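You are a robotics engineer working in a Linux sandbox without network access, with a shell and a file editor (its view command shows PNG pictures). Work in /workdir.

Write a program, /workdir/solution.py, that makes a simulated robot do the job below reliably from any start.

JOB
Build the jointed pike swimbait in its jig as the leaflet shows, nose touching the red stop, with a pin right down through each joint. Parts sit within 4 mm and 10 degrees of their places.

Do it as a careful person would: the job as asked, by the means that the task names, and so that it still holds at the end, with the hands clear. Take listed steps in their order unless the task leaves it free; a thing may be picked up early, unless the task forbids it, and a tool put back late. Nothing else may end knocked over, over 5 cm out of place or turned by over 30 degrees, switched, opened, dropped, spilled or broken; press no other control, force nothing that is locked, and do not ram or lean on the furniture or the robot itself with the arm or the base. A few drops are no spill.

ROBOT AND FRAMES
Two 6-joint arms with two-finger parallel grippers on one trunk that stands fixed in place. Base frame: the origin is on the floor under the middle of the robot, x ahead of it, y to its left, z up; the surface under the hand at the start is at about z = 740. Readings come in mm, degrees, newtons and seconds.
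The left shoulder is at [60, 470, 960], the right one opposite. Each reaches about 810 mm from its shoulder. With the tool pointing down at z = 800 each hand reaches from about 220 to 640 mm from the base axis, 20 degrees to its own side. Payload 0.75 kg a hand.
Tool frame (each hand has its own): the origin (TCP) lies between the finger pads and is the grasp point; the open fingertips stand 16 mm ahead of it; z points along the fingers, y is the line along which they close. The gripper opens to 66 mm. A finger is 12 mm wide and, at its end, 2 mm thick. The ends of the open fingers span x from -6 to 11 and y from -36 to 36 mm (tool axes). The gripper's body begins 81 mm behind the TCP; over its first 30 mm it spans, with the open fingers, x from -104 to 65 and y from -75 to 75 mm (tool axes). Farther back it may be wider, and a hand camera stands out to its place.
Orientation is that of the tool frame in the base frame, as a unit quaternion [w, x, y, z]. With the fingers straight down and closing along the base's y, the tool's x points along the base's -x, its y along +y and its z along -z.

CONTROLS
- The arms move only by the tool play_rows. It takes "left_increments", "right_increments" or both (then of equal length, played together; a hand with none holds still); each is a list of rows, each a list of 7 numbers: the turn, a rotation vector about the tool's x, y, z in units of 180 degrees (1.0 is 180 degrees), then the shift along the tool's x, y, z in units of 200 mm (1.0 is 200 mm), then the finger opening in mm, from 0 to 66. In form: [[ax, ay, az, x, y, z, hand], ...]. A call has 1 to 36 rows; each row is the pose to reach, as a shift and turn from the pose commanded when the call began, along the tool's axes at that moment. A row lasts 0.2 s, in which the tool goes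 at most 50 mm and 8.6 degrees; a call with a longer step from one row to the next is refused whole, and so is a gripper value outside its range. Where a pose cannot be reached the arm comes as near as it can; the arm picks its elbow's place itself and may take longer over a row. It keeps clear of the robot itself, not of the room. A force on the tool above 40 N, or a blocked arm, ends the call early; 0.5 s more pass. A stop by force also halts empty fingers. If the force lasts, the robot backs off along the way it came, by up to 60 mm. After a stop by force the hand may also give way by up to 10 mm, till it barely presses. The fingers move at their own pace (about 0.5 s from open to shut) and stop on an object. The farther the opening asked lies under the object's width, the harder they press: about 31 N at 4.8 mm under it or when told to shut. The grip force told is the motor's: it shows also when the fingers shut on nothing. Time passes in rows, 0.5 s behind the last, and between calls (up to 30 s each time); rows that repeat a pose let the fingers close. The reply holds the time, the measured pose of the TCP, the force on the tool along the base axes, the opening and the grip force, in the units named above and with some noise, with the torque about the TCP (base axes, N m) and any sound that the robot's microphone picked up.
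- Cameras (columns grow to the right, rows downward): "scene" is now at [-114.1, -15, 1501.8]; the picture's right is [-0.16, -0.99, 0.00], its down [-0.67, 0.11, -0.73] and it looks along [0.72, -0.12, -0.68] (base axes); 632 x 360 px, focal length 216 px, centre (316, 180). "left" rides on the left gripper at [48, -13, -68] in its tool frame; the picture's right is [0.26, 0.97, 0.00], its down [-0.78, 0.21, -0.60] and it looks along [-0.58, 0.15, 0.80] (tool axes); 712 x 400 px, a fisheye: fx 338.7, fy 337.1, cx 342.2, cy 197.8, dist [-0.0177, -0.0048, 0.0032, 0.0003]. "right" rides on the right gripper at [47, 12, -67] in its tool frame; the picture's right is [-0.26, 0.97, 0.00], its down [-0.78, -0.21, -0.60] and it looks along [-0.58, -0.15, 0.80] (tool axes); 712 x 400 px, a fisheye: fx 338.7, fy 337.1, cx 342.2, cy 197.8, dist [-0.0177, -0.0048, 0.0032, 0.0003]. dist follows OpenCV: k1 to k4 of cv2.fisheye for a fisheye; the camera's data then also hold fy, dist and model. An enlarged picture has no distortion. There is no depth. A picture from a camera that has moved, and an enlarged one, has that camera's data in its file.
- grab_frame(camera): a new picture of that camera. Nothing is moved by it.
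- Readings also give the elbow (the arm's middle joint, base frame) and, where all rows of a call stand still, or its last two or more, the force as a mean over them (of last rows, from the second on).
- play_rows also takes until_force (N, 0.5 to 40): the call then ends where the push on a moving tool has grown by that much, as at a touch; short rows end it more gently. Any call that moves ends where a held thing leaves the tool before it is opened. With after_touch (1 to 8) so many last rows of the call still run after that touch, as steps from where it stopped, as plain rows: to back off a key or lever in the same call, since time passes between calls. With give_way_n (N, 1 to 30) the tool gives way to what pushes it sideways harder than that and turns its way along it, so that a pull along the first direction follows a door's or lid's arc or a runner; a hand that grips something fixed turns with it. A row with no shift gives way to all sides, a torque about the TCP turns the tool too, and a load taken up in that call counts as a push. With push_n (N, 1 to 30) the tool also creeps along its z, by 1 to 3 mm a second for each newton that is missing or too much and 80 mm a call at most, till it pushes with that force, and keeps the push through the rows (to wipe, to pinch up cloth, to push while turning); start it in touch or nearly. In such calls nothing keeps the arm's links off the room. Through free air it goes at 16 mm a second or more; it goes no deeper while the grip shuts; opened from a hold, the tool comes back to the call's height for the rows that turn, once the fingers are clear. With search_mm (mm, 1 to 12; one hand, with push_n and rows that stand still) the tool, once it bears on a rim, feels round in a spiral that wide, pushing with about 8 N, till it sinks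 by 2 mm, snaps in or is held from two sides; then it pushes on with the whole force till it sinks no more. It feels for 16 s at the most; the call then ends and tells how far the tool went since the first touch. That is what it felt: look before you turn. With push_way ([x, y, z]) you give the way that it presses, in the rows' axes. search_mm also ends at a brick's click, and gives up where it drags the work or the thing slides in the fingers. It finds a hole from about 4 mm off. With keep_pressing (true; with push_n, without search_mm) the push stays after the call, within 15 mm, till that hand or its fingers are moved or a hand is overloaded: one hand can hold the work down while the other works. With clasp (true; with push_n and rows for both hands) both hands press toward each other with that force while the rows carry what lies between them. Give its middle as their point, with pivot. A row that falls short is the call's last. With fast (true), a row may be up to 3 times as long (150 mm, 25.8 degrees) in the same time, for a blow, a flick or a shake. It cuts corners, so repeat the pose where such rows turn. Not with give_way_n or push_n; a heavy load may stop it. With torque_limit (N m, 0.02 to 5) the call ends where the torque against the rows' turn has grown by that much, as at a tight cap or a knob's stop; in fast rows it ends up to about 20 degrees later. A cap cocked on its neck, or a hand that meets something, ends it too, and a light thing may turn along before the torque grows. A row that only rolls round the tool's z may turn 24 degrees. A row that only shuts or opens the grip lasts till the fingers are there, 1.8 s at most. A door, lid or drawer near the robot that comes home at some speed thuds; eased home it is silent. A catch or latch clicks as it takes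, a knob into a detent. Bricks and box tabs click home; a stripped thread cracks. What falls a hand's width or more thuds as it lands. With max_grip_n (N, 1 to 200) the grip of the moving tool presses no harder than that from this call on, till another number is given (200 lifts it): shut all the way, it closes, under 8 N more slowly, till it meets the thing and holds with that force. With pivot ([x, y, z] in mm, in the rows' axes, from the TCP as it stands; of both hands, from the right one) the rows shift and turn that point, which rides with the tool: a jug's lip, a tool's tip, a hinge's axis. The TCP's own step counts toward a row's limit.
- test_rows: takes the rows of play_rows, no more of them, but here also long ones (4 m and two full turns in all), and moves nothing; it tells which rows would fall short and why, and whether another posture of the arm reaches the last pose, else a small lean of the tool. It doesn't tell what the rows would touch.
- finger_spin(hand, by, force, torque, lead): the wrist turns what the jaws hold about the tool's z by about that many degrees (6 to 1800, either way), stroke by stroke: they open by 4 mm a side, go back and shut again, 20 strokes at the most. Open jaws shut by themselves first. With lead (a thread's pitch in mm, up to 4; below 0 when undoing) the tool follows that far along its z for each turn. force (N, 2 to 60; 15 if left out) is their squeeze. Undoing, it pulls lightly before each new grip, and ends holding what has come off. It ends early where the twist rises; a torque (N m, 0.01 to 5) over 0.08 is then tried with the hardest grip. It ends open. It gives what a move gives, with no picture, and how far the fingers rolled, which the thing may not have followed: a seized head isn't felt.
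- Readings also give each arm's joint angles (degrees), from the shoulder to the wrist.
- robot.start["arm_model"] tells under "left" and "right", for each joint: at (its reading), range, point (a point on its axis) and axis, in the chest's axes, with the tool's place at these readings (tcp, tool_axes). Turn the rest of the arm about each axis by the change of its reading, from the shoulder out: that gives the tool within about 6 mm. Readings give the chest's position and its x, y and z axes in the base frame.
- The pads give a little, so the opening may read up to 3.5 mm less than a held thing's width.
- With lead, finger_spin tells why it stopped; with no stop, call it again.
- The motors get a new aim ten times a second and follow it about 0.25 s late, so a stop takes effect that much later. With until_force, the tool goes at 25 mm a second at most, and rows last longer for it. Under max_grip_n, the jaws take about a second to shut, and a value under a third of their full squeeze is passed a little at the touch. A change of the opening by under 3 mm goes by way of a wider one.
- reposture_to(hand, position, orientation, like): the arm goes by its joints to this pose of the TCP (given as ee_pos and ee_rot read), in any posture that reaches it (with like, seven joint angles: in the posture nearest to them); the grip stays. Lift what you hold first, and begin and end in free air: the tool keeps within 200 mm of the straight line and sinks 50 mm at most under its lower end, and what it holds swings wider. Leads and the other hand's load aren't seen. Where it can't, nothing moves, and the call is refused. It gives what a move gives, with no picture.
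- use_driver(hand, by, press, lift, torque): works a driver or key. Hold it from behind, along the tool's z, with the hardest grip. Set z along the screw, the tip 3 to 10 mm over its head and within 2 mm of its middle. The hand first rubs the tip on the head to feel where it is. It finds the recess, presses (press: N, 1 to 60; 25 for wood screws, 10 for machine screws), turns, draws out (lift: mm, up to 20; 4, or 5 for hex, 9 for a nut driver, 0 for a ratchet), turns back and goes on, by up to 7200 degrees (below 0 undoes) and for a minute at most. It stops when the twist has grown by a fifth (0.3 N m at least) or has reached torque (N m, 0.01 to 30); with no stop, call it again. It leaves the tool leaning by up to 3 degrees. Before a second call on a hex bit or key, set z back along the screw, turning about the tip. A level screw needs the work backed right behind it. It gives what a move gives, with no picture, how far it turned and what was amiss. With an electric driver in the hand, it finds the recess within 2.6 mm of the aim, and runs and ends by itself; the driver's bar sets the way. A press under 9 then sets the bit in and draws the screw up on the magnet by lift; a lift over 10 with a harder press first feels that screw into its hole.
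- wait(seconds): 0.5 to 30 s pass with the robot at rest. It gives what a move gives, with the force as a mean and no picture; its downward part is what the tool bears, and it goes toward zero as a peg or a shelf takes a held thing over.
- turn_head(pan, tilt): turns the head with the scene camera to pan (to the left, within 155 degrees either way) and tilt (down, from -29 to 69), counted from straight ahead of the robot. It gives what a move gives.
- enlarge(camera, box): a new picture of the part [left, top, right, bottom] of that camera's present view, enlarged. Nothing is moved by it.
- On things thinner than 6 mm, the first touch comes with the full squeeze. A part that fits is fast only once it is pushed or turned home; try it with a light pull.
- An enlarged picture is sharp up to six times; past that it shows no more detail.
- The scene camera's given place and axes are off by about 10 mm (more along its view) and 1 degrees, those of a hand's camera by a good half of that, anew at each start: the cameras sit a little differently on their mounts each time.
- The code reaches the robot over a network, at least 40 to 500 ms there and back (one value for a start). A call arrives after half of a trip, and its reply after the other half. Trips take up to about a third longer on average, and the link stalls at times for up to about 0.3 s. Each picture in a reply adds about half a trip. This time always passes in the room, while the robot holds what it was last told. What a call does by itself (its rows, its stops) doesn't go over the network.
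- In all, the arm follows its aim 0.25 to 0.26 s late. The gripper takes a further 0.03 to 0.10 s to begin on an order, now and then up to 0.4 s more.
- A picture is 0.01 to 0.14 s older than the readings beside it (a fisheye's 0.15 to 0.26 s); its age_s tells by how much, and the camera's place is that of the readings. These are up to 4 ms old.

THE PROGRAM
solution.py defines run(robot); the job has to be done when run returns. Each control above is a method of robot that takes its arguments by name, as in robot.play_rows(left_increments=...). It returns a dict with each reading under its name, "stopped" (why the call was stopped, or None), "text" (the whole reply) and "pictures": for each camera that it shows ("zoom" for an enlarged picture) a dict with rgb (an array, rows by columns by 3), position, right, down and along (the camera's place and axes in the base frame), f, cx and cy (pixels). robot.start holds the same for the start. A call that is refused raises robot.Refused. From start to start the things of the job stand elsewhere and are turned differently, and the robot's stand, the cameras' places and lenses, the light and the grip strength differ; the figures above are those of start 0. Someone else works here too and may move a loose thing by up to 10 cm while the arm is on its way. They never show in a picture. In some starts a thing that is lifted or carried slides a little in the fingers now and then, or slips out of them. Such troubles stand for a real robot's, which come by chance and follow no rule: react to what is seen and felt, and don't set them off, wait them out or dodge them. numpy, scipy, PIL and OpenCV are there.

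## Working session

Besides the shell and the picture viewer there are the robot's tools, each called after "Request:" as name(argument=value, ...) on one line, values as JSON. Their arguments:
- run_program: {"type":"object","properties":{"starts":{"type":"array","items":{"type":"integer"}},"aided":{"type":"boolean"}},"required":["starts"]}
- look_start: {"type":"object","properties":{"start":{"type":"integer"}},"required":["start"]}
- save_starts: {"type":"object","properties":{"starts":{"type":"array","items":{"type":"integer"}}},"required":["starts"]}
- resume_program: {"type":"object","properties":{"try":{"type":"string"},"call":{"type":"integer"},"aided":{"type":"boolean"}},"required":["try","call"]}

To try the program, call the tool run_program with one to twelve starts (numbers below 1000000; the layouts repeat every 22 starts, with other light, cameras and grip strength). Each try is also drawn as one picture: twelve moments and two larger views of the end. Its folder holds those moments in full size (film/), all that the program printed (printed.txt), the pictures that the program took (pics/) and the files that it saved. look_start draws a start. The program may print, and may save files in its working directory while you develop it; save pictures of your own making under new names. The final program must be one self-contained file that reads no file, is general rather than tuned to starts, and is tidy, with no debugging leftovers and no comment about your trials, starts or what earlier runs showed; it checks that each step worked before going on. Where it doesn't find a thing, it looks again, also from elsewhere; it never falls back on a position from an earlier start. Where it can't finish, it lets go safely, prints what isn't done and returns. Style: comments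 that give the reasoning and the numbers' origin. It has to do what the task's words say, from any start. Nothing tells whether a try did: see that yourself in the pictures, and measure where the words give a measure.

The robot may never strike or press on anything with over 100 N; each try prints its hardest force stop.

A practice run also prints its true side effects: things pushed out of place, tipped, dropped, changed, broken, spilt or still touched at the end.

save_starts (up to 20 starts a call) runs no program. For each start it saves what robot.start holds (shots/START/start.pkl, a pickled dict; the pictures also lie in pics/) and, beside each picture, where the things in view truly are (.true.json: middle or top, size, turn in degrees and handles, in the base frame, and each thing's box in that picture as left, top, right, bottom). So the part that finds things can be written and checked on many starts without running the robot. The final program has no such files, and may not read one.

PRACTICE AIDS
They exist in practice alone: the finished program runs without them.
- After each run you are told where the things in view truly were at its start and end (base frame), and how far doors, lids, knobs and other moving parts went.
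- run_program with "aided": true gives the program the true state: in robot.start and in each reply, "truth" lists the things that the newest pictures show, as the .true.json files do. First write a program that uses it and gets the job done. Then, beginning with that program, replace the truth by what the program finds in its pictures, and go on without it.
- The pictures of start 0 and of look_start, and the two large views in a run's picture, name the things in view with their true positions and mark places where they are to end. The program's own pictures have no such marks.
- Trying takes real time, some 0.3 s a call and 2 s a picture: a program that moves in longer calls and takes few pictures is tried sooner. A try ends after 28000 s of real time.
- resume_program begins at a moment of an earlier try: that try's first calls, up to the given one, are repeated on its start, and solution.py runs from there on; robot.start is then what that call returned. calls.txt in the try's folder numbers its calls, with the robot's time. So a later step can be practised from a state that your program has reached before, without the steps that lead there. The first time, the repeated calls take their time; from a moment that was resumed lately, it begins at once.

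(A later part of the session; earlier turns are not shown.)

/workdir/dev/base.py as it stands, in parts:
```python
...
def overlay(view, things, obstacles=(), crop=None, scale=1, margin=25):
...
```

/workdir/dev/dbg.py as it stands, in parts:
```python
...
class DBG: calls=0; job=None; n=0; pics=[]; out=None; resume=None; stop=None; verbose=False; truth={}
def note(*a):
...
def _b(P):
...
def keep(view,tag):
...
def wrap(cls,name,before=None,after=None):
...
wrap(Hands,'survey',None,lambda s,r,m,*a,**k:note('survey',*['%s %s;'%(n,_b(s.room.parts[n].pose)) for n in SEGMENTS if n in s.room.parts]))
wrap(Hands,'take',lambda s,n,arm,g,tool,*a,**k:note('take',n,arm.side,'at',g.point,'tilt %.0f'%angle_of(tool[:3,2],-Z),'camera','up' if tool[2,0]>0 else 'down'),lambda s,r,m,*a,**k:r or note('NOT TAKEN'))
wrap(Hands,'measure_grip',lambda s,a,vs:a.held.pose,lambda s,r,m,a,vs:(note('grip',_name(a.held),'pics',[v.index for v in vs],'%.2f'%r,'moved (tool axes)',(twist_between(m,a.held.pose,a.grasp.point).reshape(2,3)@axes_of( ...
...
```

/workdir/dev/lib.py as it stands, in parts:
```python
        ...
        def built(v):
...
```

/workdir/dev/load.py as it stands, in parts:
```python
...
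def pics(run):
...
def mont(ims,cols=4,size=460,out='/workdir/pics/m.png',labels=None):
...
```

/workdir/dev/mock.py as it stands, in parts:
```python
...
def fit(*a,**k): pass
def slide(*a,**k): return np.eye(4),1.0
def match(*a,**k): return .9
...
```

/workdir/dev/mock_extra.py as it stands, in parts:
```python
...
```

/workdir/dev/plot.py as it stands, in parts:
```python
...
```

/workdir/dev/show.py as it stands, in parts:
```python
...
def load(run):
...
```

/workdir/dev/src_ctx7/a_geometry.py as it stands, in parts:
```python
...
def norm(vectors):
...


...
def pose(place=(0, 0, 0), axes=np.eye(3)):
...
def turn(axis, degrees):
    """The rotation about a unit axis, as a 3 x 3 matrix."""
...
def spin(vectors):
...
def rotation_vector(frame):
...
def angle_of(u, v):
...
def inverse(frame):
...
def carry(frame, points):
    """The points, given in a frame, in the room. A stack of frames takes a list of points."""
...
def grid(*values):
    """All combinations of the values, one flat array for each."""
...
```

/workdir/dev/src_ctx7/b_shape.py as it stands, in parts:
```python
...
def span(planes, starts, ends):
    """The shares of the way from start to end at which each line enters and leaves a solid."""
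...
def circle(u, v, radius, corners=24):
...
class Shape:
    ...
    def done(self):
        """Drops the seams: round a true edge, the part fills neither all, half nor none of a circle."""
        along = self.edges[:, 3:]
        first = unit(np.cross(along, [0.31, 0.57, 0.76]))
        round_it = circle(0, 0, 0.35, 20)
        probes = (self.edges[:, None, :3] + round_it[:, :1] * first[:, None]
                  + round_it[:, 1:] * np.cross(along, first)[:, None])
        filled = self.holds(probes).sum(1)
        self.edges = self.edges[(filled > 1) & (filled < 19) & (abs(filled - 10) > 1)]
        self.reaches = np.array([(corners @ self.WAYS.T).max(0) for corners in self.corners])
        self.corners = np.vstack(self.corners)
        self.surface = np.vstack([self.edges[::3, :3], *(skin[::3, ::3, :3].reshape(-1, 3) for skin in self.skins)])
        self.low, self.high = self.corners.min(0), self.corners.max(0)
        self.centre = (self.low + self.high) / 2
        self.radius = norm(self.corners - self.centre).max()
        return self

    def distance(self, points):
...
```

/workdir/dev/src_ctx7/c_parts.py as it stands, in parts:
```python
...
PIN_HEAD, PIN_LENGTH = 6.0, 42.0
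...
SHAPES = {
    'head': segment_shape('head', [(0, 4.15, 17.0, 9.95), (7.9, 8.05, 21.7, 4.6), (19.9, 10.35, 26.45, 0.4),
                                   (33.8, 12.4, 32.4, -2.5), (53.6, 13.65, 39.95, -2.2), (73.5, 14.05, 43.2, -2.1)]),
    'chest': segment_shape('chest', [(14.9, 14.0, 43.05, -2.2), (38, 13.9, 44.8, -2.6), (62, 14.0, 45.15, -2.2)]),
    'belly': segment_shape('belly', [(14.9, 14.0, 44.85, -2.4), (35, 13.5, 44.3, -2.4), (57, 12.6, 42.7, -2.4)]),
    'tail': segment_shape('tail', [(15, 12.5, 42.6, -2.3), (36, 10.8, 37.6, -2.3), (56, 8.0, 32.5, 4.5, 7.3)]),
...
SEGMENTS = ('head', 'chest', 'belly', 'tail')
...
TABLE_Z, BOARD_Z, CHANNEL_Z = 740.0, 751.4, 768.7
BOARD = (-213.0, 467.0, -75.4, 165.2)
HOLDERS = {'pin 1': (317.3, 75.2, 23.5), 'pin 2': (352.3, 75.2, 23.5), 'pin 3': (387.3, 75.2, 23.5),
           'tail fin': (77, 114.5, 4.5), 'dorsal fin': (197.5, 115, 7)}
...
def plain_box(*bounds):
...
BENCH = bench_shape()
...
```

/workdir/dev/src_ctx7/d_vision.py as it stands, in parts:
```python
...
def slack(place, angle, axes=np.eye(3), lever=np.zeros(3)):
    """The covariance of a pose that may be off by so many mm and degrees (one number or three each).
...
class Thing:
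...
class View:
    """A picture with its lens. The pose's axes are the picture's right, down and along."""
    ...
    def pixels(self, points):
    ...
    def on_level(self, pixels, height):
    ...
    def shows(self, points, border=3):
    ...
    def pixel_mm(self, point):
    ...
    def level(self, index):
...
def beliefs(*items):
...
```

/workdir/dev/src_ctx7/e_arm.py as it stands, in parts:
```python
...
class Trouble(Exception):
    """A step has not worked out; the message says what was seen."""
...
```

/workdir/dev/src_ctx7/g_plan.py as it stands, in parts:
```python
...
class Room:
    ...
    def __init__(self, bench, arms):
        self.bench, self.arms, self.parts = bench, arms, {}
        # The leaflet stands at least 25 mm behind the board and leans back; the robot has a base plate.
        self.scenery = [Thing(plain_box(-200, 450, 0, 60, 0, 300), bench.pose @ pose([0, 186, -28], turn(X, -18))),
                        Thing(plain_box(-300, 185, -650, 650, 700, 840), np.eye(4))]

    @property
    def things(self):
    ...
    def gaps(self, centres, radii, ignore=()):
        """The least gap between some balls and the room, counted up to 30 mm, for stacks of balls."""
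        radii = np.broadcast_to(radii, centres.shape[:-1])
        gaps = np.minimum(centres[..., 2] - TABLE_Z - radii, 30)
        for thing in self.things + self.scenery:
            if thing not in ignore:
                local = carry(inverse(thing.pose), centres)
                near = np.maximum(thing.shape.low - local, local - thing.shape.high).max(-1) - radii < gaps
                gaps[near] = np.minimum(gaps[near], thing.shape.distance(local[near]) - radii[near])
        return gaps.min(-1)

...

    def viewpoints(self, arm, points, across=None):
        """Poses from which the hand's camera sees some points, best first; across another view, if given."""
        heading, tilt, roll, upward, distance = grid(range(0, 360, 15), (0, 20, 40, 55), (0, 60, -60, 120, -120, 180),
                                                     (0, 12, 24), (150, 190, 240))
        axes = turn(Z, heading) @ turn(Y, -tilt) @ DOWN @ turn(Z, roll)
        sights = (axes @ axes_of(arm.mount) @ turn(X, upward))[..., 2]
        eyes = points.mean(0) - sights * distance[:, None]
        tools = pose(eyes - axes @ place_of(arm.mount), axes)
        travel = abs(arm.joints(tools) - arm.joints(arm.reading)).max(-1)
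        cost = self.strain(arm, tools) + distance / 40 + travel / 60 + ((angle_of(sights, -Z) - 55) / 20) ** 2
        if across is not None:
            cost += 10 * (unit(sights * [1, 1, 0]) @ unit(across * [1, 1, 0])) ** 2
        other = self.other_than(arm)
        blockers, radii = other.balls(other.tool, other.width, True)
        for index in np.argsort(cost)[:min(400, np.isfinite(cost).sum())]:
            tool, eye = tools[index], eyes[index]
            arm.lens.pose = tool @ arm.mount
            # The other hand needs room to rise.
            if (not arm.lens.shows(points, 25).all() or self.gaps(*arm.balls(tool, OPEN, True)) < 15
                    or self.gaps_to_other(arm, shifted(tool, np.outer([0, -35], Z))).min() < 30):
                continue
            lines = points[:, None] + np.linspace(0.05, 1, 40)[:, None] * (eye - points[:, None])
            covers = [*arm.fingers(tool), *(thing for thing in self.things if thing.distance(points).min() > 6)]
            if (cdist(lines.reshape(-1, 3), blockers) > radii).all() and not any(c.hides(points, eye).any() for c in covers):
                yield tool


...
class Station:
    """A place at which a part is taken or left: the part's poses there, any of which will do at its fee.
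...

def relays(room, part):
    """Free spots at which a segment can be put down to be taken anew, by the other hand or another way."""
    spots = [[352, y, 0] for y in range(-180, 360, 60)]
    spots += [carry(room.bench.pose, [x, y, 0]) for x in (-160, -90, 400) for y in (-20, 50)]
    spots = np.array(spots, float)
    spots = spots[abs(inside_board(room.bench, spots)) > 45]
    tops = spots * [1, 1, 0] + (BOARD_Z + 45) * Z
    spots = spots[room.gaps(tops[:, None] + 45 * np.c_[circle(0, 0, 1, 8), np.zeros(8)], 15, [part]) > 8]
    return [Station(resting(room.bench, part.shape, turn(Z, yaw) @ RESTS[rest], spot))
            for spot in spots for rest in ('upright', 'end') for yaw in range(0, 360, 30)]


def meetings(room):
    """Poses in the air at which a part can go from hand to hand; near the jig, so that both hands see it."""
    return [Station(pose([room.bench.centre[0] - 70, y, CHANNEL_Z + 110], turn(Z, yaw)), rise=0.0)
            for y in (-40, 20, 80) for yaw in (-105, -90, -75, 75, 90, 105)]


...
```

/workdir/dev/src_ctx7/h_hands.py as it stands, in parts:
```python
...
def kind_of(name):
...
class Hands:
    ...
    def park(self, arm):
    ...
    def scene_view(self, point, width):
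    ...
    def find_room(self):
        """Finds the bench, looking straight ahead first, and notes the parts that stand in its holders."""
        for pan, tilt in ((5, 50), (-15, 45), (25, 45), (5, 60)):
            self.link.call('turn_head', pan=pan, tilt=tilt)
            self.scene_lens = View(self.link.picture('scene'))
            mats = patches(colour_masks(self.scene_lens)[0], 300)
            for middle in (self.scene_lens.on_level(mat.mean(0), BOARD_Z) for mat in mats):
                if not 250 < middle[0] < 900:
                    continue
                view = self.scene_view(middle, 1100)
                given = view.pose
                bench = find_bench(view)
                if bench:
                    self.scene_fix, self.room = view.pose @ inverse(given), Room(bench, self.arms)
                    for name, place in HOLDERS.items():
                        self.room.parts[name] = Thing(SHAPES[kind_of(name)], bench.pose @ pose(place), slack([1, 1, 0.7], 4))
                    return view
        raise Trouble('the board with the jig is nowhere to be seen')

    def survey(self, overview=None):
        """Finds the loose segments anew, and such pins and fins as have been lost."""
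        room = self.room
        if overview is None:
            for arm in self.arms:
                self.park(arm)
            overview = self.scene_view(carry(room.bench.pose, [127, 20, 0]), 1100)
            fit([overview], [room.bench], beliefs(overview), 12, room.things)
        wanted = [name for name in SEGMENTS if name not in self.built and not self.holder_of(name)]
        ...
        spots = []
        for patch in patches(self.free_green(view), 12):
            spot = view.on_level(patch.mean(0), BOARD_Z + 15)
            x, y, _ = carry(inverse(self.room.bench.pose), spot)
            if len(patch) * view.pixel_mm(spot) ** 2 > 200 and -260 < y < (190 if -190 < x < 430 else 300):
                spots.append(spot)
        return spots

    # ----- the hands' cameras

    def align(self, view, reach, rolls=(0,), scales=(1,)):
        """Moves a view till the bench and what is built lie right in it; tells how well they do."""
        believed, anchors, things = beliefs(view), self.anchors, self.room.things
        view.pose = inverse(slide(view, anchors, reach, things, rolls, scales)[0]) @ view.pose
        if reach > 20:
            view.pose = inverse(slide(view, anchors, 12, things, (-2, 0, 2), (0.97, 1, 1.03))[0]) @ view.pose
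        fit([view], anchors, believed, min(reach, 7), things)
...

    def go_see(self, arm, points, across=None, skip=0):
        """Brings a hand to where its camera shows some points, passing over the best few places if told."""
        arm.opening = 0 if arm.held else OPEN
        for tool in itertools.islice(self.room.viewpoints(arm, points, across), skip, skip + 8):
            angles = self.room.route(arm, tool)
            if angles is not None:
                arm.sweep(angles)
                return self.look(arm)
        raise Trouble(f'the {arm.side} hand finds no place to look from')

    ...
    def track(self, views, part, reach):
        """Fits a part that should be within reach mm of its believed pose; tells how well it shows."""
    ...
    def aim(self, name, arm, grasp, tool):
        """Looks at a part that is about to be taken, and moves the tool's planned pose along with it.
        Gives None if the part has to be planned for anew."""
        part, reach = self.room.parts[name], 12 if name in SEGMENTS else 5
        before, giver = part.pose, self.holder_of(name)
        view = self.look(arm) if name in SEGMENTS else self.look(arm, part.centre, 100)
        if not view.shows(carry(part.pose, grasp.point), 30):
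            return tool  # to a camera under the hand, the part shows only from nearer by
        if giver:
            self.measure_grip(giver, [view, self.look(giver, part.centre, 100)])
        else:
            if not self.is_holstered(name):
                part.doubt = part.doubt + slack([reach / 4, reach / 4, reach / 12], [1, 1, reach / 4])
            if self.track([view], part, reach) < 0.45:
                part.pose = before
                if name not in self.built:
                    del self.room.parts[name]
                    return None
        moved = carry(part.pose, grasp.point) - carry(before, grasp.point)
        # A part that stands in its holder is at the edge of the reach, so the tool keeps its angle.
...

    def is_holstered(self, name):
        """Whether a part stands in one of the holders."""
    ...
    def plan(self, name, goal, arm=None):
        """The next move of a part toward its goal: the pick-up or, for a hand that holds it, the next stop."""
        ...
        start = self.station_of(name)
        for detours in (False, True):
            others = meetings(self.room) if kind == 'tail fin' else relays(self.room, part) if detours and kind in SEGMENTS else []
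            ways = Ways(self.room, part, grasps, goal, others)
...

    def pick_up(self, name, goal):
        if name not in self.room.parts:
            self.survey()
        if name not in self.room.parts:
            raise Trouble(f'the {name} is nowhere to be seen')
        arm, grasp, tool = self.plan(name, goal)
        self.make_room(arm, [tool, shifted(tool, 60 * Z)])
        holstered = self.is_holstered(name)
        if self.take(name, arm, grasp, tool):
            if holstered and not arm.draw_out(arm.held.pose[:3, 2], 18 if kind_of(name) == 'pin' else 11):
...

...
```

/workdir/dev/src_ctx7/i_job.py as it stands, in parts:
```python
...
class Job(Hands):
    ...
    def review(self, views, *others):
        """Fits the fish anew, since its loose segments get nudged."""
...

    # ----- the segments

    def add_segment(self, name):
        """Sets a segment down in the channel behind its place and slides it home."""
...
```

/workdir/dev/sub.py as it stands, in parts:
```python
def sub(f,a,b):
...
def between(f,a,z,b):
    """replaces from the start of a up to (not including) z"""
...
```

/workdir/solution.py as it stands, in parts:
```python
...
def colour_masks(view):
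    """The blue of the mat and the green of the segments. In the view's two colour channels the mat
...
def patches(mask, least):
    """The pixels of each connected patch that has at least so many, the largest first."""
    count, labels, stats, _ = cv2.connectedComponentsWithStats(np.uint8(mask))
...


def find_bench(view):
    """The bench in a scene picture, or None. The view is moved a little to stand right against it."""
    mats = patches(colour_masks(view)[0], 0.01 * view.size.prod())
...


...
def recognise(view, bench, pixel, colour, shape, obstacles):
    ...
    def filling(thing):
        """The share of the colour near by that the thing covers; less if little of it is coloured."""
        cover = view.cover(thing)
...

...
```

```bash
cd /workdir && cat dev/sub.py && cat > src/f_find.py <<'E'


# ---------------------------------------------------------------------------------------------
# Finding the bench and the loose parts.
# ---------------------------------------------------------------------------------------------

# How a part can lie: on either flank, and a segment also upright or standing on its rear end.
FLANKS, STANDING = turn(X, np.array([-90, 90])), turn(Y, np.array([0, 90]))
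TIPS = spin(np.radians([[a, b, 0] for a in range(-24, 25, 4) for b in range(-24, 25, 4) if np.hypot(a, b) < 25]))


def colour_mask(view, kind):
    """The pixels that have the colour of the mat or of a kind of part. In the view's two colour channels
    the mat reads about (0.15, -0.33), the table (-0.25, 0.4), a segment (0.24, 0.5), a pin's brass head
    (-0.3, 0.8), a fin (-0.8, 0.95) and the stop (-1.3, 0.7)."""
    _, greenness, yellowness = cv2.GaussianBlur(view.level(0), (0, 0), 1.0).transpose(2, 0, 1)
    if kind == 'mat':
        return (greenness > -0.05) & (yellowness < -0.15)
    if kind in SEGMENTS:
        return (greenness > 0.03) & (yellowness > 0.18)
    if kind == 'pin':
        return (greenness > -0.45) & (yellowness > 0.58)
    return (greenness < -0.5) & (yellowness > -0.8 * greenness)


def patches(mask, least):
    """The pixels of each connected patch that has at least so many, the largest first."""
    count, labels, stats, _ = cv2.connectedComponentsWithStats(np.uint8(mask))
    order = sorted(range(1, count), key=lambda label: -stats[label, cv2.CC_STAT_AREA])
    return [np.argwhere(labels == label)[:, ::-1] for label in order if stats[label, cv2.CC_STAT_AREA] >= least]


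def find_bench(view):
    """The bench in a scene picture, or None. The view is moved a little to stand right against it."""
    mats = patches(colour_mask(view, 'mat'), 0.01 * view.size.prod())
    if not mats:
        return None
    flat = view.on_level(cv2.convexHull(np.int32(mats[0]))[:, 0], BOARD_Z)
    corners = cv2.boxPoints(cv2.minAreaRect(np.float32(flat[:, :2])))
    side = max(corners[1] - corners[0], corners[2] - corners[1], key=norm)
    given, tries = view.pose, []
    for way in (side, -side):
        axes = turn(Z, np.degrees(np.arctan2(way[1], way[0])))
        middle = axes @ [(BOARD[0] + BOARD[1]) / 2, (BOARD[2] + BOARD[3]) / 2, 0]
        bench = Thing(BENCH, pose(np.r_[corners.mean(0), CHANNEL_Z] - middle, axes), slack([30, 30, 0.1], [0.01, 0.01, 3]))
        view.pose = given
        fit([view], [bench], {**beliefs(bench), view: (given, slack(15, 1.2))}, 20)
        tries.append((view.match(bench, within=1.2)[0], bench, view.pose))
    score, bench, view.pose = max(tries, key=lambda found: found[0])
    return bench if score > 0.55 else None


class Ground:
    """The height of the table and of some things that stand on it, on a grid of 1.5 mm."""
    CORNER, CELL, COUNTS, TOP = np.array([150, -750]), 1.5, np.array([500, 1000]), TABLE_Z + 200

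    def __init__(self, things):
        self.things, self.heights = things, np.full(self.COUNTS, TABLE_Z)
        for thing in things:
            cells = tuple(grid(*(np.arange(c.min(), c.max() + 1) for c in self.cells(carry(thing.pose, thing.shape.corners)))))
            spots = self.CORNER + self.CELL * (np.transpose(cells) + 0.5)
            above, below = (carry(inverse(thing.pose), np.insert(spots, 2, z, 1)) for z in (self.TOP, 0))
            for solid in thing.shape.solids:
                enter, leave = span(solid, above, below)
                self.heights[cells] = np.maximum(self.heights[cells], self.TOP * (1 - enter) * (enter < leave))

    def cells(self, points):
        return tuple(np.clip((points[..., k] - self.CORNER[k]) / self.CELL, 0, self.COUNTS[k] - 1).astype(int) for k in (0, 1))

    def under(self, points):
        return self.heights[self.cells(points)]

    def resting(self, shape, axes, spots):
        """How high the middle of a shape comes to lie over each spot, for each of its ways of being turned."""
        points = shape.surface[::len(shape.surface) // 160 + 1]
        offsets = (points - shape.centre) @ np.swapaxes(axes, -1, -2)
        return (self.under(spots[:, None, None] + offsets) - offsets[..., 2]).max(-1)

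    def lay(self, view, shape, axes, pixel):
        """The things that show at a pixel and rest on the ground, each tipped so that it lies lowest."""
        levels, tipped = TABLE_Z + np.arange(0, 92, 4), TIPS @ axes
        heights = self.resting(shape, tipped, view.on_level(pixel, levels[:, None]))
        misses = np.r_[np.inf, abs(heights.min(1) - levels), np.inf]
        for index in np.flatnonzero(misses[1:-1] <= np.minimum(np.minimum(misses[:-2], misses[2:]), misses.min() + 3)):
            axes = tipped[heights[index].argmin()]
            frame = pose(view.on_level(pixel, heights[index].min()) - axes @ shape.centre, axes)
            is_flat = np.ptp(self.under(carry(frame, shape.centre + 1.2 * (shape.surface - shape.centre)))) < 2
            yield Thing(shape, frame, slack([10, 10, 0.7], [4, 4, 15]) if is_flat else slack([10, 10, 3], [9, 9, 15]))


def recognise(views, ground, spot, colour, kind):
    """Tries a kind of part in every way that it can lie at a spot of the first view, and fits the best
    ones to all views. colour marks the first view's pixels of its colour. Gives a score and the thing."""
    view, shape, is_big = views[0], SHAPES[kind], kind in SEGMENTS
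    around = cv2.circle(np.zeros(colour.shape, np.uint8), np.int32(view.pixels(spot)), int(shape.radius / view.pixel_mm(spot)), 1, -1)
    wanted = colour & (around > 0)
    coloured = np.array([0, 0, -PIN_HEAD / 2]) if kind == 'pin' else shape.centre

    def filling(thing):
        """The share of the colour near by that the thing covers; less if little of it is coloured."""
        cover = view.cover(thing)
        return (cover & wanted).sum() / (wanted.sum() + 1) * min(1, 0.4 + (1 + (kind == 'pin')) * (cover & colour).sum() / (cover.sum() + 1))

    tries, fits, believed = [], [], beliefs(*views[1:])
    for rest, yaw in itertools.product([*FLANKS, *STANDING] if is_big else FLANKS, np.arange(0, 360, 15 if is_big else 7.5)):
        axes = turn(Z, yaw) @ rest
        for thing in ground.lay(view, shape, axes, view.pixels(spot + axes @ (shape.centre - coloured))):
            motion, score = slide(view, [thing], 16 if is_big else 8)
            thing.pose = motion @ thing.pose
            tries.append((score * filling(thing), axes, view.pixels(thing.centre)))
    for _, axes, pixel in sorted(tries, key=lambda found: -found[0])[:8]:
        for thing in ground.lay(view, shape, axes, pixel):
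            for other, (frame, doubt) in believed.items():
                other.pose, other.doubt = frame, doubt
            # A second view tells how far away the thing is, so there the ground counts for less.
            thing.doubt = thing.doubt + slack(3, 5) * bool(believed)
            fit(views, [thing], {**beliefs(thing), **believed}, 8 if believed else 5, ground.things)
            fits.append((np.mean([each.match(thing, ground.things)[0] for each in views]) * np.sqrt(filling(thing)), thing))
    for other, (frame, doubt) in believed.items():
        other.pose, other.doubt = frame, doubt
    return max(fits, key=lambda found: found[0])
E
cat dev/t1.py; cat dev/mock.py
```

```text
def sub(f,a,b):
    f='/workdir/'+f; s=open(f).read(); assert s.count(a)==1,(f,s.count(a),a); open(f,'w').write(s.replace(a,b))
def between(f,a,z,b):
    """replaces from the start of a up to (not including) z"""
    f='/workdir/'+f; s=open(f).read(); assert s.count(a)==1,(f,s.count(a),a); i=s.index(a); j=s.index(z,i+len(a)) if z else len(s); open(f,'w').write(s[:i]+b+s[j:])
exec(open('/workdir/dev/base.py').read())
ims=[];R=[]
for s in map(int,sys.argv[1:]):
    L=pickle.load(open(f'runs/015_start{s}/log.pkl','rb'))
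    v=View(L[1]); g=v.pose; t0=time.time(); b=find_bench(v); fix=v.pose@inverse(g)
    print('start',s,'bench',place_of(b.pose),'match %.2f'%v.match(b,within=1.2)[0],'t %.1f'%(time.time()-t0))
    T=[t for t in L[0]['truth'] if t['name'].startswith('pike')]
    sh={4:50,14:50,8:-50}.get(s,0)
    toroom=b.pose@inverse(pose([485,175.5+sh,CHANNEL_Z],turn(Z,-90)))
    for p,t in zip(L[2:6],T):
        z=View(p); z.pose=fix@z.pose; c=carry(toroom,np.array(t['centre'],float))
        green=colour_masks(z)[1]
        pa=min(patches(green,150),key=lambda q:norm(q-z.pixels(c)).min())
        t0=time.time(); best={k:recognise(z,b,pa.mean(0),green,SHAPES[k],[b]) for k in SEGMENTS}
        k=max(best,key=lambda k:best[k][0]); th=best[k][1]; name=t['name'].split()[1]
        P=inverse(toroom)@best[name][1].pose
        print('  ',name,'OK ' if k==name else 'BAD',' '.join('%.2f'%best[k][0] for k in SEGMENTS),'d',carry(P,SHAPES[name].centre)-t['centre'],'yaw %.0f/%.0f tilt %.0f/%.0f'%(np.degrees(np.arctan2(P[1,0],P[0,0])),t['yaw'],angle_of(P[:3,2],Z),t['tilt']),'t %.1f'%(time.time()-t0),flush=True)
        ims.append(overlay(z,[th],[b],crop=True,margin=12))
mont(ims,8,240,out='/workdir/pics/m%s.png'%sys.argv[1])
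"""python3 dev/mock.py starts... : runs solution.py (dbg build) on a kinematic mock with vision stubbed"""
import sys,os,pickle,json,time
src=open('/workdir/solution.py').read()
exec(compile(src,'solution.py','exec'))
def truth(s):
    th={}
    for c in ['scene','left','right']:
        for t in json.load(open(f'/workdir/shots/{s}/pics/000_{c}.true.json'))['things']: th[t['name']]=t
    return th
class Mock:
    Refused=RuntimeError
    def __init__(m,s):
        m.start=pickle.load(open(f'/workdir/shots/{s}/start.pkl','rb')); m.r={k:v for k,v in m.start.items() if k!='pictures'}; m.cmd={}; m.t=0; m.w=20; m.rng=np.random.default_rng(s)
        for side in('left','right'):
            w,x,y,z=m.r[side+'_ee_rot']; m.cmd[side]=pose(m.r[side+'_ee_pos'],Rotation.from_quat([x,y,z,w]).as_matrix())
    def reply(m,**k): return dict(m.r,time=m.t,stopped=None,text='',**k)
    def play_rows(m,**k):
        for side in('left','right'):
            rows=k.get(side+'_increments')
            if rows:
                rows=np.array(rows); assert len(rows)<=36 and np.isfinite(rows).all()
                P=m.cmd[side]@pose(rows[:,3:6]*200,spin(rows[:,:3]*np.pi)); Q=np.concatenate([m.cmd[side][None],P])
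                assert norm(np.diff(place_of(Q),axis=0)).max()<50 and angle_between(Q[1:],Q[:-1]).max()<8.6
                arm=DBG.job.arms[side=='right']; q=arm.joints(P[-1]); m.cmd[side]=P[-1]
                R=arm.chain(q-arm.SAG*q[1]-arm.taken)[2]; R=shifted(R,m.rng.normal(0,.3,3))
                x,y,z,w=Rotation.from_matrix(axes_of(R)).as_quat(); m.r[side+'_ee_pos']=list(place_of(R)); m.r[side+'_ee_rot']=[w,x,y,z]
                if rows[-1,6]>0: m.r[side+'_width']=rows[-1,6]
                elif m.r[side+'_width']>m.w+8: m.r[side+'_width']=m.w-.7
                m.t+=.2*len(rows)+.7
        return m.reply()
    def turn_head(m,**k): return m.reply()
    def wait(m,**k): return m.reply()
    def grab_frame(m,camera,box=None):
        p=dict(m.start['pictures'][camera]); p['rgb']=p['rgb'][:8,:8]; return m.reply(pictures={camera:p})
    enlarge=grab_frame
def find_room(self):
    sh={4:50,14:50,8:-50}.get(S,0); b=Thing(BENCH,pose([485,175.5+sh,CHANNEL_Z],turn(Z,-90))); self.room=Room(b,self.arms)
    for k,t in truth(S).items():
        if k.startswith('pike'):
            n=k.split()[1]; ax=turn(Z,t['yaw'])@(turn(X,90) if t['tilt']>60 else np.eye(3))
            self.room.parts[n]=Thing(SHAPES[n],pose(np.array(t['centre'])-ax@SHAPES[n].centre,ax))
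    for n,h in HOLDERS.items(): self.room.parts[n]=Thing(SHAPES[kind_of(n)],b.pose@pose(h))
Hands.find_room=find_room; Hands.survey=lambda s,*a,**k:None
def fit(*a,**k): pass
def slide(*a,**k): return np.eye(4),1.0
def match(*a,**k): return .9
View.match=lambda *a,**k:(.9,200)
Arm.find_mount=lambda *a:True
Arm.is_placed=lambda *a:True
Arm.learn=lambda s,v:None
wrap(Hands,'take',lambda s,n,arm,g,*a,**k:setattr(s.link.robot,'w',g.width))
if os.path.exists('/workdir/dev/mock_extra.py'): exec(open('/workdir/dev/mock_extra.py').read())
for S in map(int,sys.argv[1:]):
    os.makedirs(f'/tmp/mock/{S}',exist_ok=True); os.chdir(f'/tmp/mock/{S}'); DBG.calls=0; DBG.pics=[]; DBG.moves=[]; t0=time.time()
    R=Mock(S); run(R); print('start',S,'built',len(DBG.job.built),'calls',DBG.calls,'sim %.0f'%R.t,'cpu %.0f'%(time.time()-t0),flush=True)
```

```bash
cd /workdir && python3 - <<'E'
exec(open('dev/sub.py').read())
H='src/h_hands.py'
sub(H,"patches(colour_masks(self.scene_lens)[0], 300)","patches(colour_mask(self.scene_lens, 'mat'), 300)")
between(H,"    def survey(self, overview=None):","    # ----- the hands' cameras",'''    def overview(self):
        """The whole table with the hands out of the way. The scene camera is set right against the bench anew."""
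        for arm in self.arms:
            self.park(arm)
        view = self.scene_view(carry(self.room.bench.pose, [127, 20, 0]), 1100)
        given = inverse(self.scene_fix) @ view.pose
        fit([view], [self.room.bench], beliefs(view), 12, self.room.things)
        self.scene_fix = view.pose @ inverse(given)
        return view

    def free_colour(self, view, kind):
        """The pixels of a kind's colour that no known part explains."""
        colour = colour_mask(view, kind)
        for part in self.room.parts.values():
            colour &= cv2.dilate(np.uint8(view.cover(part)), np.ones((5, 5))) == 0
        return colour

    def spots(self, view, kind):
        """The middles of free patches that have a kind's colour and size, and aren't on the leaflet."""
        least, most = (200, np.inf) if kind in SEGMENTS else (10, 150) if kind == 'pin' else (50, 2500)  # square mm
        spots = []
        for patch in patches(self.free_colour(view, kind), 12):
            spot = view.on_level(patch.mean(0), BOARD_Z + (15 if kind in SEGMENTS else 3))
            x, y, _ = carry(inverse(self.room.bench.pose), spot)
            if least < len(patch) * view.pixel_mm(spot) ** 2 < most and -260 < y < (190 if -190 < x < 430 else 300):
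                spots.append(spot)
        return spots

    def identify(self, views, spot, names):
        """Which of some parts lies at a spot of the first view: the score, the name and the thing."""
        ground, colour = Ground(self.room.things), self.free_colour(views[0], kind_of(names[0]))
        found = {name: recognise(views, ground, spot, colour, kind_of(name)) for name in names}
        name = max(found, key=lambda name: found[name][0])
        return found[name][0], name, found[name][1]

    def survey(self, overview):
        """Finds the loose segments in enlarged pictures of the overview's green patches."""
        wanted, spots = list(SEGMENTS), self.spots(overview, 'head')
        while spots and wanted:
            view = self.scene_view(spots[0], 470)
            in_sight = [spot for spot in self.spots(view, 'head') if view.shows(spot, 60)]
            spots = [spot for spot in spots[1:] if not view.shows(spot, 70)]
            for _ in range(len(wanted) + len(in_sight)):
                if not in_sight or not wanted:
                    break
                score, name, part = self.identify([view], in_sight.pop(0), wanted)
                if score > 0.55:
                    self.room.parts[name] = part
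                    wanted.remove(name)
                    # Two segments that touch make one patch: what is left of it is the other one.
                    in_sight = [spot for spot in self.spots(view, 'head') if view.shows(spot, 60)]

    # ----- looking for what has moved or fallen

    def search(self):
        """Ever closer pictures of the board and the table round it: the scene camera's, then the hands'."""
        def tiles(xs, ys):
            return carry(self.room.bench.pose, sorted(([x, y, -15] for x in xs for y in ys), key=lambda at: abs(at[0] - 150) + abs(at[1])))

        yield self.overview()
        for spot in tiles((-170, 130, 430), (-130, 90)):
            for arm in self.arms:
                self.park(arm)
            yield self.scene_view(spot, 440)
        for spot in tiles(range(-190, 500, 130), (-130, -20, 100)):
            with contextlib.suppress(Trouble):
                yield self.look_down(spot)

    def look_down(self, spot, across=None):
        """A steep view of a spot, from the nearer hand if it can."""
        nearer, farther = sorted(self.arms, key=lambda arm: norm(arm.shoulder - spot))
        self.park(farther)
        try:
            return self.go_see(nearer, spot + np.outer([0, 30], Z), across, slant=35)
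        except Trouble:
            self.park(nearer)
            return self.go_see(farther, spot + np.outer([0, 30], Z), across, slant=35)

    def examine(self, spot, names):
        """Looks at a spot from two sides, and notes which of some parts lies there, and how."""
        kind, views, found = kind_of(names[0]), [], []
        for _ in range(2):
            views.append(self.look_down(spot, views[0].pose[:3, 2] if views else None))
        for view, other in (views, views[::-1]):
            for seen in self.spots(view, kind):
                if norm(view.pixels(seen) - view.pixels(spot)) * view.pixel_mm(spot) < 35:
                    found.append(self.identify([view, other], view.on_level(view.pixels(seen), spot[2]), names))
        score, name, part = max(found, key=lambda best: best[0], default=(0, None, None))
        if score > 0.5:
            part.doubt = part.doubt + slack(1, 2)
            self.room.parts[name] = part

    def seek(self, name):
        """Looks for a pin or fin in its holder; True if it stands there."""
        part = Thing(SHAPES[kind_of(name)], self.room.bench.pose @ pose(HOLDERS[name]), slack([1, 1, 0.7], 4))
        view = self.scene_view(part.centre, 440)
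        self.align(view, 8)
        if self.track([view], part, 3) > 0.5:
            self.room.parts[name] = part
        return name in self.room.parts

    def find(self, name):
        """Looks for a part that is not where it was believed to be. A segment that has fallen may have
        knocked others away, so every green patch that no part explains is examined."""
        room, kind = self.room, kind_of(name)
        names = [name] if name in HOLDERS else [other for other in SEGMENTS if other not in self.built]
        for view in self.search():
            if name in HOLDERS and view.pixel_mm(room.bench.centre) > 1.2 and self.seek(name):
                return
            passed = []
            while name not in room.parts or name in SEGMENTS:
                spots = [spot for spot in self.spots(view, kind) if all(norm(spot - old) > 10 for old in passed)]
                if not spots:
                    break
                passed.append(spots[0])
                score, _, part = self.identify([view], spots[0], [name])
                if score > 0.35 or name in SEGMENTS:
                    room.unknown = [Thing(plain_box(-40, 40, -40, 40, -40, 35), pose(spot)) for spot in [part.centre, *spots[1:]]]
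                    with contextlib.suppress(Trouble):
                        self.examine(part.centre if name in SEGMENTS else carry(part.pose, [0, 0, 0]), names)
                    room.unknown = []
            if name in room.parts:
                return
        raise Trouble(f'the {name} is nowhere to be seen')

''')
sub(H,"""    def go_see(self, arm, points, across=None, skip=0):""","""    def go_see(self, arm, points, across=None, skip=0, slant=55):""")
sub(H,"self.room.viewpoints(arm, points, across), skip","self.room.viewpoints(arm, points, across, slant), skip")
sub(H,"""            if not self.is_holstered(name):
                part.doubt = part.doubt + slack([reach / 4, reach / 4, reach / 12], [1, 1, reach / 4])
""","""            loose = slack([reach / 4, reach / 4, reach / 12], [1, 1, reach / 4])
            part.doubt = part.doubt + (slack(0.7, 1) if self.is_holstered(name) else loose)
""")
sub(H,"""        if name not in self.room.parts:
            self.survey()
        if name not in self.room.parts:
            raise Trouble(f'the {name} is nowhere to be seen')
        arm, grasp, tool = self.plan(name, goal)
""","""        if name not in self.room.parts:
            self.find(name)
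        try:
            arm, grasp, tool = self.plan(name, goal)
        except Trouble:
            del self.room.parts[name]  # its pose may have been misjudged
            raise
""")
G='src/g_plan.py'
sub(G,"""                        Thing(plain_box(-300, 185, -650, 650, 700, 840), np.eye(4))]
""","""                        Thing(plain_box(-300, 185, -650, 650, 700, 840), np.eye(4))]
        self.unknown = []  # boxes round what has been sighted but not made out yet
""")
sub(G,"for thing in self.things + self.scenery:","for thing in self.things + self.scenery + self.unknown:")
sub(G,"""    def viewpoints(self, arm, points, across=None):
        \"\"\"Poses from which the hand's camera sees some points, best first; across another view, if given.\"\"\"""",
"""    def viewpoints(self, arm, points, across=None, slant=55):
        \"\"\"Poses from which the hand's camera sees some points, best first: looking so many degrees
        aslant, and across another view if that is given.\"\"\"""")
sub(G,"((angle_of(sights, -Z) - 55) / 20) ** 2","((angle_of(sights, -Z) - slant) / 20) ** 2")
between(G,"def relays(room, part):","def meetings(room):",'''def relays(room, part, rests):
    """Free, level spots at which a part can be put down to be taken anew, by the other hand or another way."""
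    spots = [[352, y, 0] for y in range(-180, 360, 60)]
    spots += [carry(room.bench.pose, [x, y, 0]) * [1, 1, 0] for x in (-160, -90, 400) for y in (-20, 50)]
    ground, spots = Ground([thing for thing in room.things if thing is not part]), np.array(spots, float)
    x, y = grid(*[np.arange(-60, 61, 5)] * 2)
    around = np.c_[x, y, 0 * x]
    heights = ground.under(spots[:, None] + around)
    spots = spots[(np.ptp(heights[:, norm(around) < 42], axis=1) < 1) & (heights[:, norm(around) < 62].max(1) < BOARD_Z + 1)]
    ways = np.array([turn(Z, yaw) @ rest for rest in rests for yaw in range(0, 360, 30)])
    return [Station(pose(spot + height * Z - axes @ part.shape.centre, axes))
            for spot, row in zip(spots, ground.resting(part.shape, ways, spots)) for axes, height in zip(ways, row)]


''')
sub(H,"relays(self.room, part) if detours and kind in SEGMENTS else []","relays(self.room, part, STANDING) if detours and kind in SEGMENTS else []")
J='src/i_job.py'
sub(J,"""    # ----- the segments

""","""    def find(self, name):
        \"\"\"What has fallen may have struck the fish, and knocked a segment that has no pin yet out of it.\"\"\"
        if self.built:
            self.overview()
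            view, parts = self.scene_view(carry(self.room.bench.pose, [110, 0, 20]), 440), self.room.parts
            self.review([view])
            loose = list(itertools.takewhile(SEGMENTS.__contains__, self.built[::-1]))
            if any(view.match(parts[segment], self.room.things)[0] < 0.35 for segment in loose):
                for segment in loose:
                    self.built.remove(segment)
                    del parts[segment]
                raise Trouble(f'the {loose[-1]} has been knocked out of its place')
        super().find(name)

    # ----- the segments

""")
sub('dev/dbg.py',"wrap(Hands,'take',lambda s,n,arm,g,tool","""wrap(Hands,'identify',None,lambda s,r,m,vs,spot,names:(note('identify',[v.index for v in vs],_b(pose(spot))[:22],'%.2f'%r[0],r[1],'centre',carry(inverse(s.room.bench.pose),r[2].centre),'yaw %.0f tilt %.0f'%(np.degrees(np.arctan2(*(inverse(s.room.bench.pose)@r[2].pose)[1::-1,0])),angle_of(r[2].pose[:3,2],Z))),[(keep(v,'identify'),DBG.pics[v.index]['parts'].update({r[1]:r[2].pose})) for v in vs]))
wrap(Hands,'find',lambda s,n:(note('FIND',n),_all(n))[0],lambda s,r,m,n:(note('FOUND',n,carry(inverse(s.room.bench.pose),s.room.parts[n].centre)),_all(n)))
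def _all(n):
    T=DBG.truth; j=T.get('swimbait jig')
    if j: note('TRUE',*['%s %s y%.0f t%.0f;'%(k.replace('pike ','')[:9],np.array([j['centre'][1]+129-t['centre'][1],t['centre'][0]-j['centre'][0],t['centre'][2]-769]).round(1),(t['yaw']-j['yaw']+180)%360-180,t['tilt']) for k,t in T.items() if kind_of(n) in k and (('fin' in n)==('fin' in k))])
wrap(Hands,'take',lambda s,n,arm,g,tool""")
E
cat > dev/t1.py <<'E'
exec(open('/workdir/dev/base.py').read())
ims=[];R=[]
for s in map(int,sys.argv[1:]):
    L=pickle.load(open(f'runs/015_start{s}/log.pkl','rb'))
    v=View(L[1]); g=v.pose; t0=time.time(); b=find_bench(v); fix=v.pose@inverse(g)
    T=[t for t in L[0]['truth'] if t['name'].startswith('pike')]
    sh={4:50,14:50,8:-50}.get(s,0)
    toroom=b.pose@inverse(pose([485,175.5+sh,CHANNEL_Z],turn(Z,-90))); G=Ground([b])
    for p,t in zip(L[2:6],T):
        z=View(p); z.pose=fix@z.pose; c=carry(toroom,np.array(t['centre'],float))
        green=colour_mask(z,'head')
        pa=min(patches(green,150),key=lambda q:norm(q-z.pixels(c)).min())
        t0=time.time(); best={k:recognise([z],G,z.on_level(pa.mean(0),BOARD_Z+15),green,k) for k in SEGMENTS}
        k=max(best,key=lambda k:best[k][0]); th=best[k][1]; name=t['name'].split()[1]
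        P=inverse(toroom)@best[name][1].pose
        print(s,name,'OK ' if k==name else 'BAD',' '.join('%.2f'%best[k][0] for k in SEGMENTS),'d',(carry(P,SHAPES[name].centre)-t['centre']).round(0),'yaw %.0f/%.0f tilt %.0f/%.0f'%(np.degrees(np.arctan2(P[1,0],P[0,0])),t['yaw'],angle_of(P[:3,2],Z),t['tilt']),'t %.1f'%(time.time()-t0),flush=True)
E
ls runs | grep 015; (python3 dev/t1.py 2 3 4 6 7 > /tmp/a.txt 2>&1 & python3 dev/t1.py 8 9 10 12 18 > /tmp/b.txt 2>&1; wait); cat /tmp/a.txt /tmp/b.txt
```

```text
015_start1
015_start10
015_start12
015_start16
015_start18
015_start2
015_start3
015_start4
015_start6
015_start7
015_start8
015_start9
2 head OK  0.72 0.51 0.48 0.35 d [-15.  -4.  16.] yaw 90/177 tilt 87/0 t 7.4
2 chest OK  0.32 0.71 0.41 0.34 d [ 1. -0.  1.] yaw -134/-134 tilt 0/0 t 6.7
2 belly OK  0.36 0.37 0.73 0.35 d [ 1. -1. -1.] yaw -26/-25 tilt 18/17 t 6.8
2 tail OK  0.44 0.37 0.44 0.68 d [ 0. -1.  0.] yaw 32/34 tilt 91/90 t 7.0
3 head OK  0.70 0.32 0.39 0.42 d [ 2.  1. -3.] yaw 149/150 tilt 18/18 t 6.1
3 chest OK  0.48 0.77 0.50 0.39 d [ 2.  0. -1.] yaw 95/95 tilt 1/0 t 7.9
3 belly OK  0.44 0.51 0.78 0.37 d [ 1. -2. -1.] yaw 13/14 tilt 0/0 t 7.1
3 tail OK  0.43 0.41 0.45 0.75 d [-0. -1.  1.] yaw -51/-49 tilt 1/0 t 7.0
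4 head OK  0.64 0.50 0.46 0.35 d [-3. -1. 12.] yaw -156/-167 tilt 101/8 t 7.4
4 chest OK  0.40 0.72 0.50 0.39 d [ 1. -1.  1.] yaw 65/66 tilt 1/0 t 6.6
4 belly OK  0.35 0.42 0.72 0.40 d [ 1. -1.  0.] yaw -39/-39 tilt 2/0 t 6.8
4 tail OK  0.37 0.35 0.39 0.67 d [ 1. -0. -0.] yaw -32/-30 tilt 1/0 t 6.7
6 head OK  0.49 0.31 0.37 0.37 d [11. -4. -1.] yaw 66/55 tilt 91/92 t 6.6
6 chest OK  0.47 0.75 0.56 0.37 d [ 0. -1.  1.] yaw -5/-5 tilt 1/0 t 6.9
6 belly OK  0.44 0.49 0.74 0.42 d [ 2. -3. -1.] yaw -83/-83 tilt 1/0 t 8.4
6 tail OK  0.42 0.46 0.43 0.71 d [ 0. -1.  0.] yaw 101/99 tilt 1/0 t 5.9
7 head OK  0.82 0.34 0.47 0.41 d [ 2.  1. -1.] yaw 139/139 tilt 0/0 t 6.0
7 chest OK  0.49 0.80 0.57 0.39 d [ 3.  1. -1.] yaw -8/-8 tilt 1/0 t 7.2
7 belly OK  0.50 0.40 0.81 0.37 d [ 2. -3. -0.] yaw -1/-1 tilt 1/0 t 6.1
7 tail OK  0.45 0.38 0.40 0.80 d [ 2. -0. -2.] yaw 12/11 tilt 7/7 t 6.5
8 head OK  0.81 0.37 0.34 0.29 d [ 1. -1. -0.] yaw -127/-127 tilt 0/0 t 7.6
8 chest OK  0.43 0.71 0.46 0.37 d [ 3.  1. -3.] yaw -72/-71 tilt 17/17 t 8.1
8 belly OK  0.54 0.44 0.72 0.42 d [ 2. -1. -3.] yaw 5/5 tilt 22/21 t 6.3
8 tail OK  0.32 0.33 0.40 0.68 d [ 0. -1.  1.] yaw 125/125 tilt 1/0 t 7.8
9 head OK  0.61 0.34 0.33 0.27 d [ 1. -1. -2.] yaw 127/127 tilt 93/90 t 7.3
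9 chest OK  0.49 0.75 0.50 0.40 d [ 1. -1.  1.] yaw -43/-43 tilt 1/0 t 5.9
9 belly OK  0.43 0.36 0.75 0.36 d [ 0. -2.  1.] yaw 10/10 tilt 0/0 t 6.8
9 tail OK  0.38 0.32 0.36 0.71 d [-0. -2.  1.] yaw -118/-118 tilt 0/0 t 6.8
10 head OK  0.67 0.34 0.42 0.29 d [ 1.  1. -1.] yaw 30/30 tilt 1/0 t 6.3
10 chest OK  0.37 0.68 0.48 0.50 d [-0. -1. -0.] yaw 22/23 tilt 91/90 t 6.9
10 belly OK  0.34 0.49 0.82 0.37 d [-0. -1.  1.] yaw -98/-97 tilt 1/0 t 6.9
10 tail OK  0.39 0.39 0.45 0.74 d [-0. -0.  1.] yaw -161/-161 tilt 0/0 t 6.0
12 head OK  0.79 0.48 0.56 0.40 d [ 1. -1. -0.] yaw 27/27 tilt 15/16 t 7.4
12 chest OK  0.52 0.84 0.58 0.54 d [ 1. -1. -0.] yaw -86/-85 tilt 1/0 t 6.1
12 belly OK  0.45 0.52 0.78 0.42 d [-0. -1.  1.] yaw 13/14 tilt 1/0 t 7.2
12 tail OK  0.45 0.46 0.44 0.75 d [-0. -1.  1.] yaw -98/-97 tilt 1/0 t 6.0
18 head OK  0.66 0.49 0.54 0.42 d [ 1.  0. -2.] yaw -79/-80 tilt 96/90 t 6.4
18 chest OK  0.42 0.81 0.55 0.38 d [ 2.  1. -1.] yaw 165/165 tilt 1/0 t 7.0
18 belly OK  0.38 0.56 0.80 0.46 d [-0. -0.  1.] yaw -109/-108 tilt 89/90 t 6.7
18 tail OK  0.49 0.51 0.51 0.78 d [-0. -1.  1.] yaw -67/-68 tilt 1/0 t 6.7
```

```bash
cd /workdir && cat > dev/t8.py <<'E'
exec(open('/workdir/dev/base.py').read())
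new=recognise
old={}; old.update(globals()); exec(open('/workdir/dev/src_ctx7/f_find.py').read(),old)
ims=[]
for s in map(int,sys.argv[1:]):
    L=pickle.load(open(f'runs/015_start{s}/log.pkl','rb'))
    v=View(L[1]); g=v.pose; b=find_bench(v); fix=v.pose@inverse(g)
    T=[t for t in L[0]['truth'] if t['name'].startswith('pike')]
    sh={4:50,14:50,8:-50}.get(s,0)
    toroom=b.pose@inverse(pose([485,175.5+sh,CHANNEL_Z],turn(Z,-90))); G=Ground([b])
    p,t=L[2],T[0]
    z=View(p); z.pose=fix@z.pose; c=carry(toroom,np.array(t['centre'],float))
    green=colour_mask(z,'head')
    pa=min(patches(green,150),key=lambda q:norm(q-z.pixels(c)).min())
    for sc,th in (old['recognise'](z,b,pa.mean(0),green,SHAPES['head'],[b]),new([z],G,z.on_level(pa.mean(0),BOARD_Z+15),green,'head')):
        P=inverse(toroom)@th.pose
        print(s,'%.2f'%sc,'d',(carry(P,SHAPES['head'].centre)-t['centre']).round(0),'yaw %.0f/%.0f tilt %.0f/%.0f'%(np.degrees(np.arctan2(P[1,0],P[0,0])),t['yaw'],angle_of(P[:3,2],Z),t['tilt']))
        ims.append(overlay(z,[th],[b],crop=True,margin=12))
mont(ims,6,260)
E
python3 dev/t8.py 2 4 6
```

```text
2 0.79 d [ 0. -1.  1.] yaw 177/177 tilt 1/0
2 0.72 d [-15.  -4.  16.] yaw 90/177 tilt 87/0
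4 0.81 d [-1. -1.  2.] yaw -168/-167 tilt 8/8
4 0.64 d [-3. -1. 12.] yaw -156/-167 tilt 101/8
6 0.66 d [-0. -1.  2.] yaw 53/55 tilt 93/92
6 0.49 d [11. -4. -1.] yaw 66/55 tilt 91/92
```

View /workdir/pics/m.png

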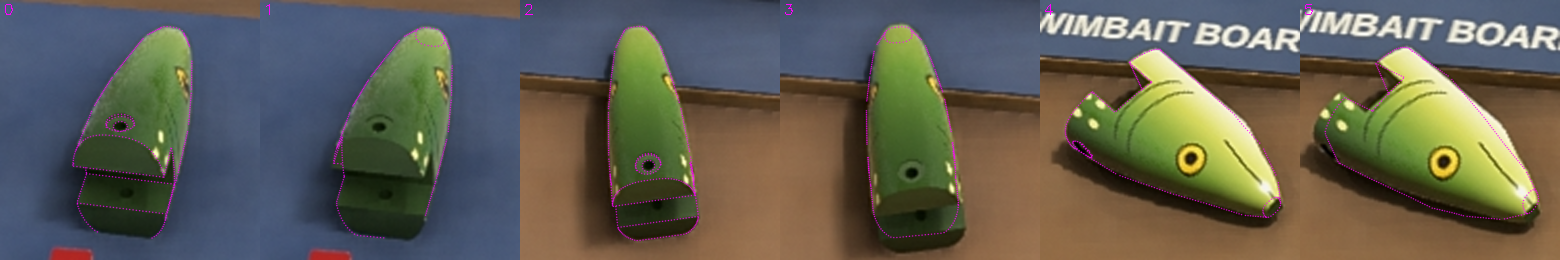

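```bash
cd /workdir && python3 - <<'E'
exec(open('dev/sub.py').read())
sub('src/b_shape.py',"""        self.radius = norm(self.corners - self.centre).max()
""","""        self.radius = norm(self.corners - self.centre).max()
        self.few = self.surface[np.unique(np.floor(self.surface / self.radius * 7), axis=0, return_index=True)[1]]
""")
sub('src/f_find.py',"""        points = shape.surface[::len(shape.surface) // 160 + 1]
        offsets = (points - shape.centre) @""","""        offsets = (shape.few - shape.centre) @""")
sub('src/f_find.py',"1.2 * (shape.surface - shape.centre)","1.2 * (shape.few - shape.centre)")
E
python3 - <<'E'
exec(open('/workdir/dev/base.py').read())
G=Ground([])
for k,s in SHAPES.items():
    out=[]
    for r in [*FLANKS,*STANDING]:
        h=G.resting(s,TIPS@r,np.array([[400.,0,0]]))[0]-TABLE_Z
        full=-((s.corners-s.centre)@np.swapaxes(TIPS@r,1,2))[...,2].min(1)
        out.append('%s %.1f/%s %.1f'%(np.degrees(rotation_vector(pose(axes=TIPS[h.argmin()])))[:2].round(),h.min(),np.degrees(rotation_vector(pose(axes=TIPS[full.argmin()])))[:2].round(),full.min()))
    print(k,len(s.surface),len(s.few),*out)
E
python3 dev/t8.py 2 4 6
```

```text
head 560 189 [-20. -12.] 12.0/[-16.  -8.] 12.1 [ 20. -12.] 12.0/[16. -8.] 12.1 [0. 0.] 21.6/[0. 0.] 21.6 [0. 0.] 36.8/[0. 0.] 36.8
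chest 481 192 [0. 0.] 14.0/[0. 0.] 14.0 [0. 0.] 14.0/[0. 0.] 14.0 [0. 0.] 22.6/[0. 0.] 22.6 [0. 0.] 31.0/[0. 0.] 31.0
belly 460 200 [0. 0.] 14.0/[0. 0.] 14.0 [0. 0.] 14.0/[0. 0.] 14.0 [0. 0.] 22.4/[0. 0.] 22.4 [0. 0.] 28.5/[0. 0.] 28.5
tail 465 257 [0. 4.] 11.6/[0. 4.] 11.6 [0. 4.] 11.5/[0. 4.] 11.6 [24.  4.] 21.2/[0. 0.] 21.3 [0. 0.] 28.0/[0. 0.] 28.0
pin 214 77 [ 4. 24.] 2.3/[  4. -24.] 3.1 [-4.  0.] 2.5/[ -4. -24.] 3.1 [ -4. -24.] 19.0/[-24.  -4.] 19.3 [-24.  -4.] 2.9/[24. -4.] 3.1
tail fin 242 92 [0. 0.] 2.3/[0. 0.] 3.3 [0. 0.] 2.3/[0. 0.] 3.3 [ 20. -12.] 15.2/[-20. -12.] 15.6 [-24.   0.] 27.9/[-24.   0.] 27.9
dorsal fin 92 74 [0. 0.] 1.8/[0. 0.] 1.8 [0. 0.] 1.8/[0. 0.] 1.8 [-24.   0.] 16.8/[-24.   0.] 16.8 [-20.  -8.] 11.1/[-20.  -8.] 11.1
2 0.79 d [ 0. -1.  1.] yaw 177/177 tilt 1/0
2 0.79 d [ 0. -1.  1.] yaw 177/177 tilt 1/0
4 0.81 d [-1. -1.  2.] yaw -168/-167 tilt 8/8
4 0.81 d [ 0. -1.  1.] yaw -168/-167 tilt 8/8
6 0.66 d [-0. -1.  2.] yaw 53/55 tilt 93/92
6 0.64 d [ 0. -0.  1.] yaw 53/55 tilt 96/92
```

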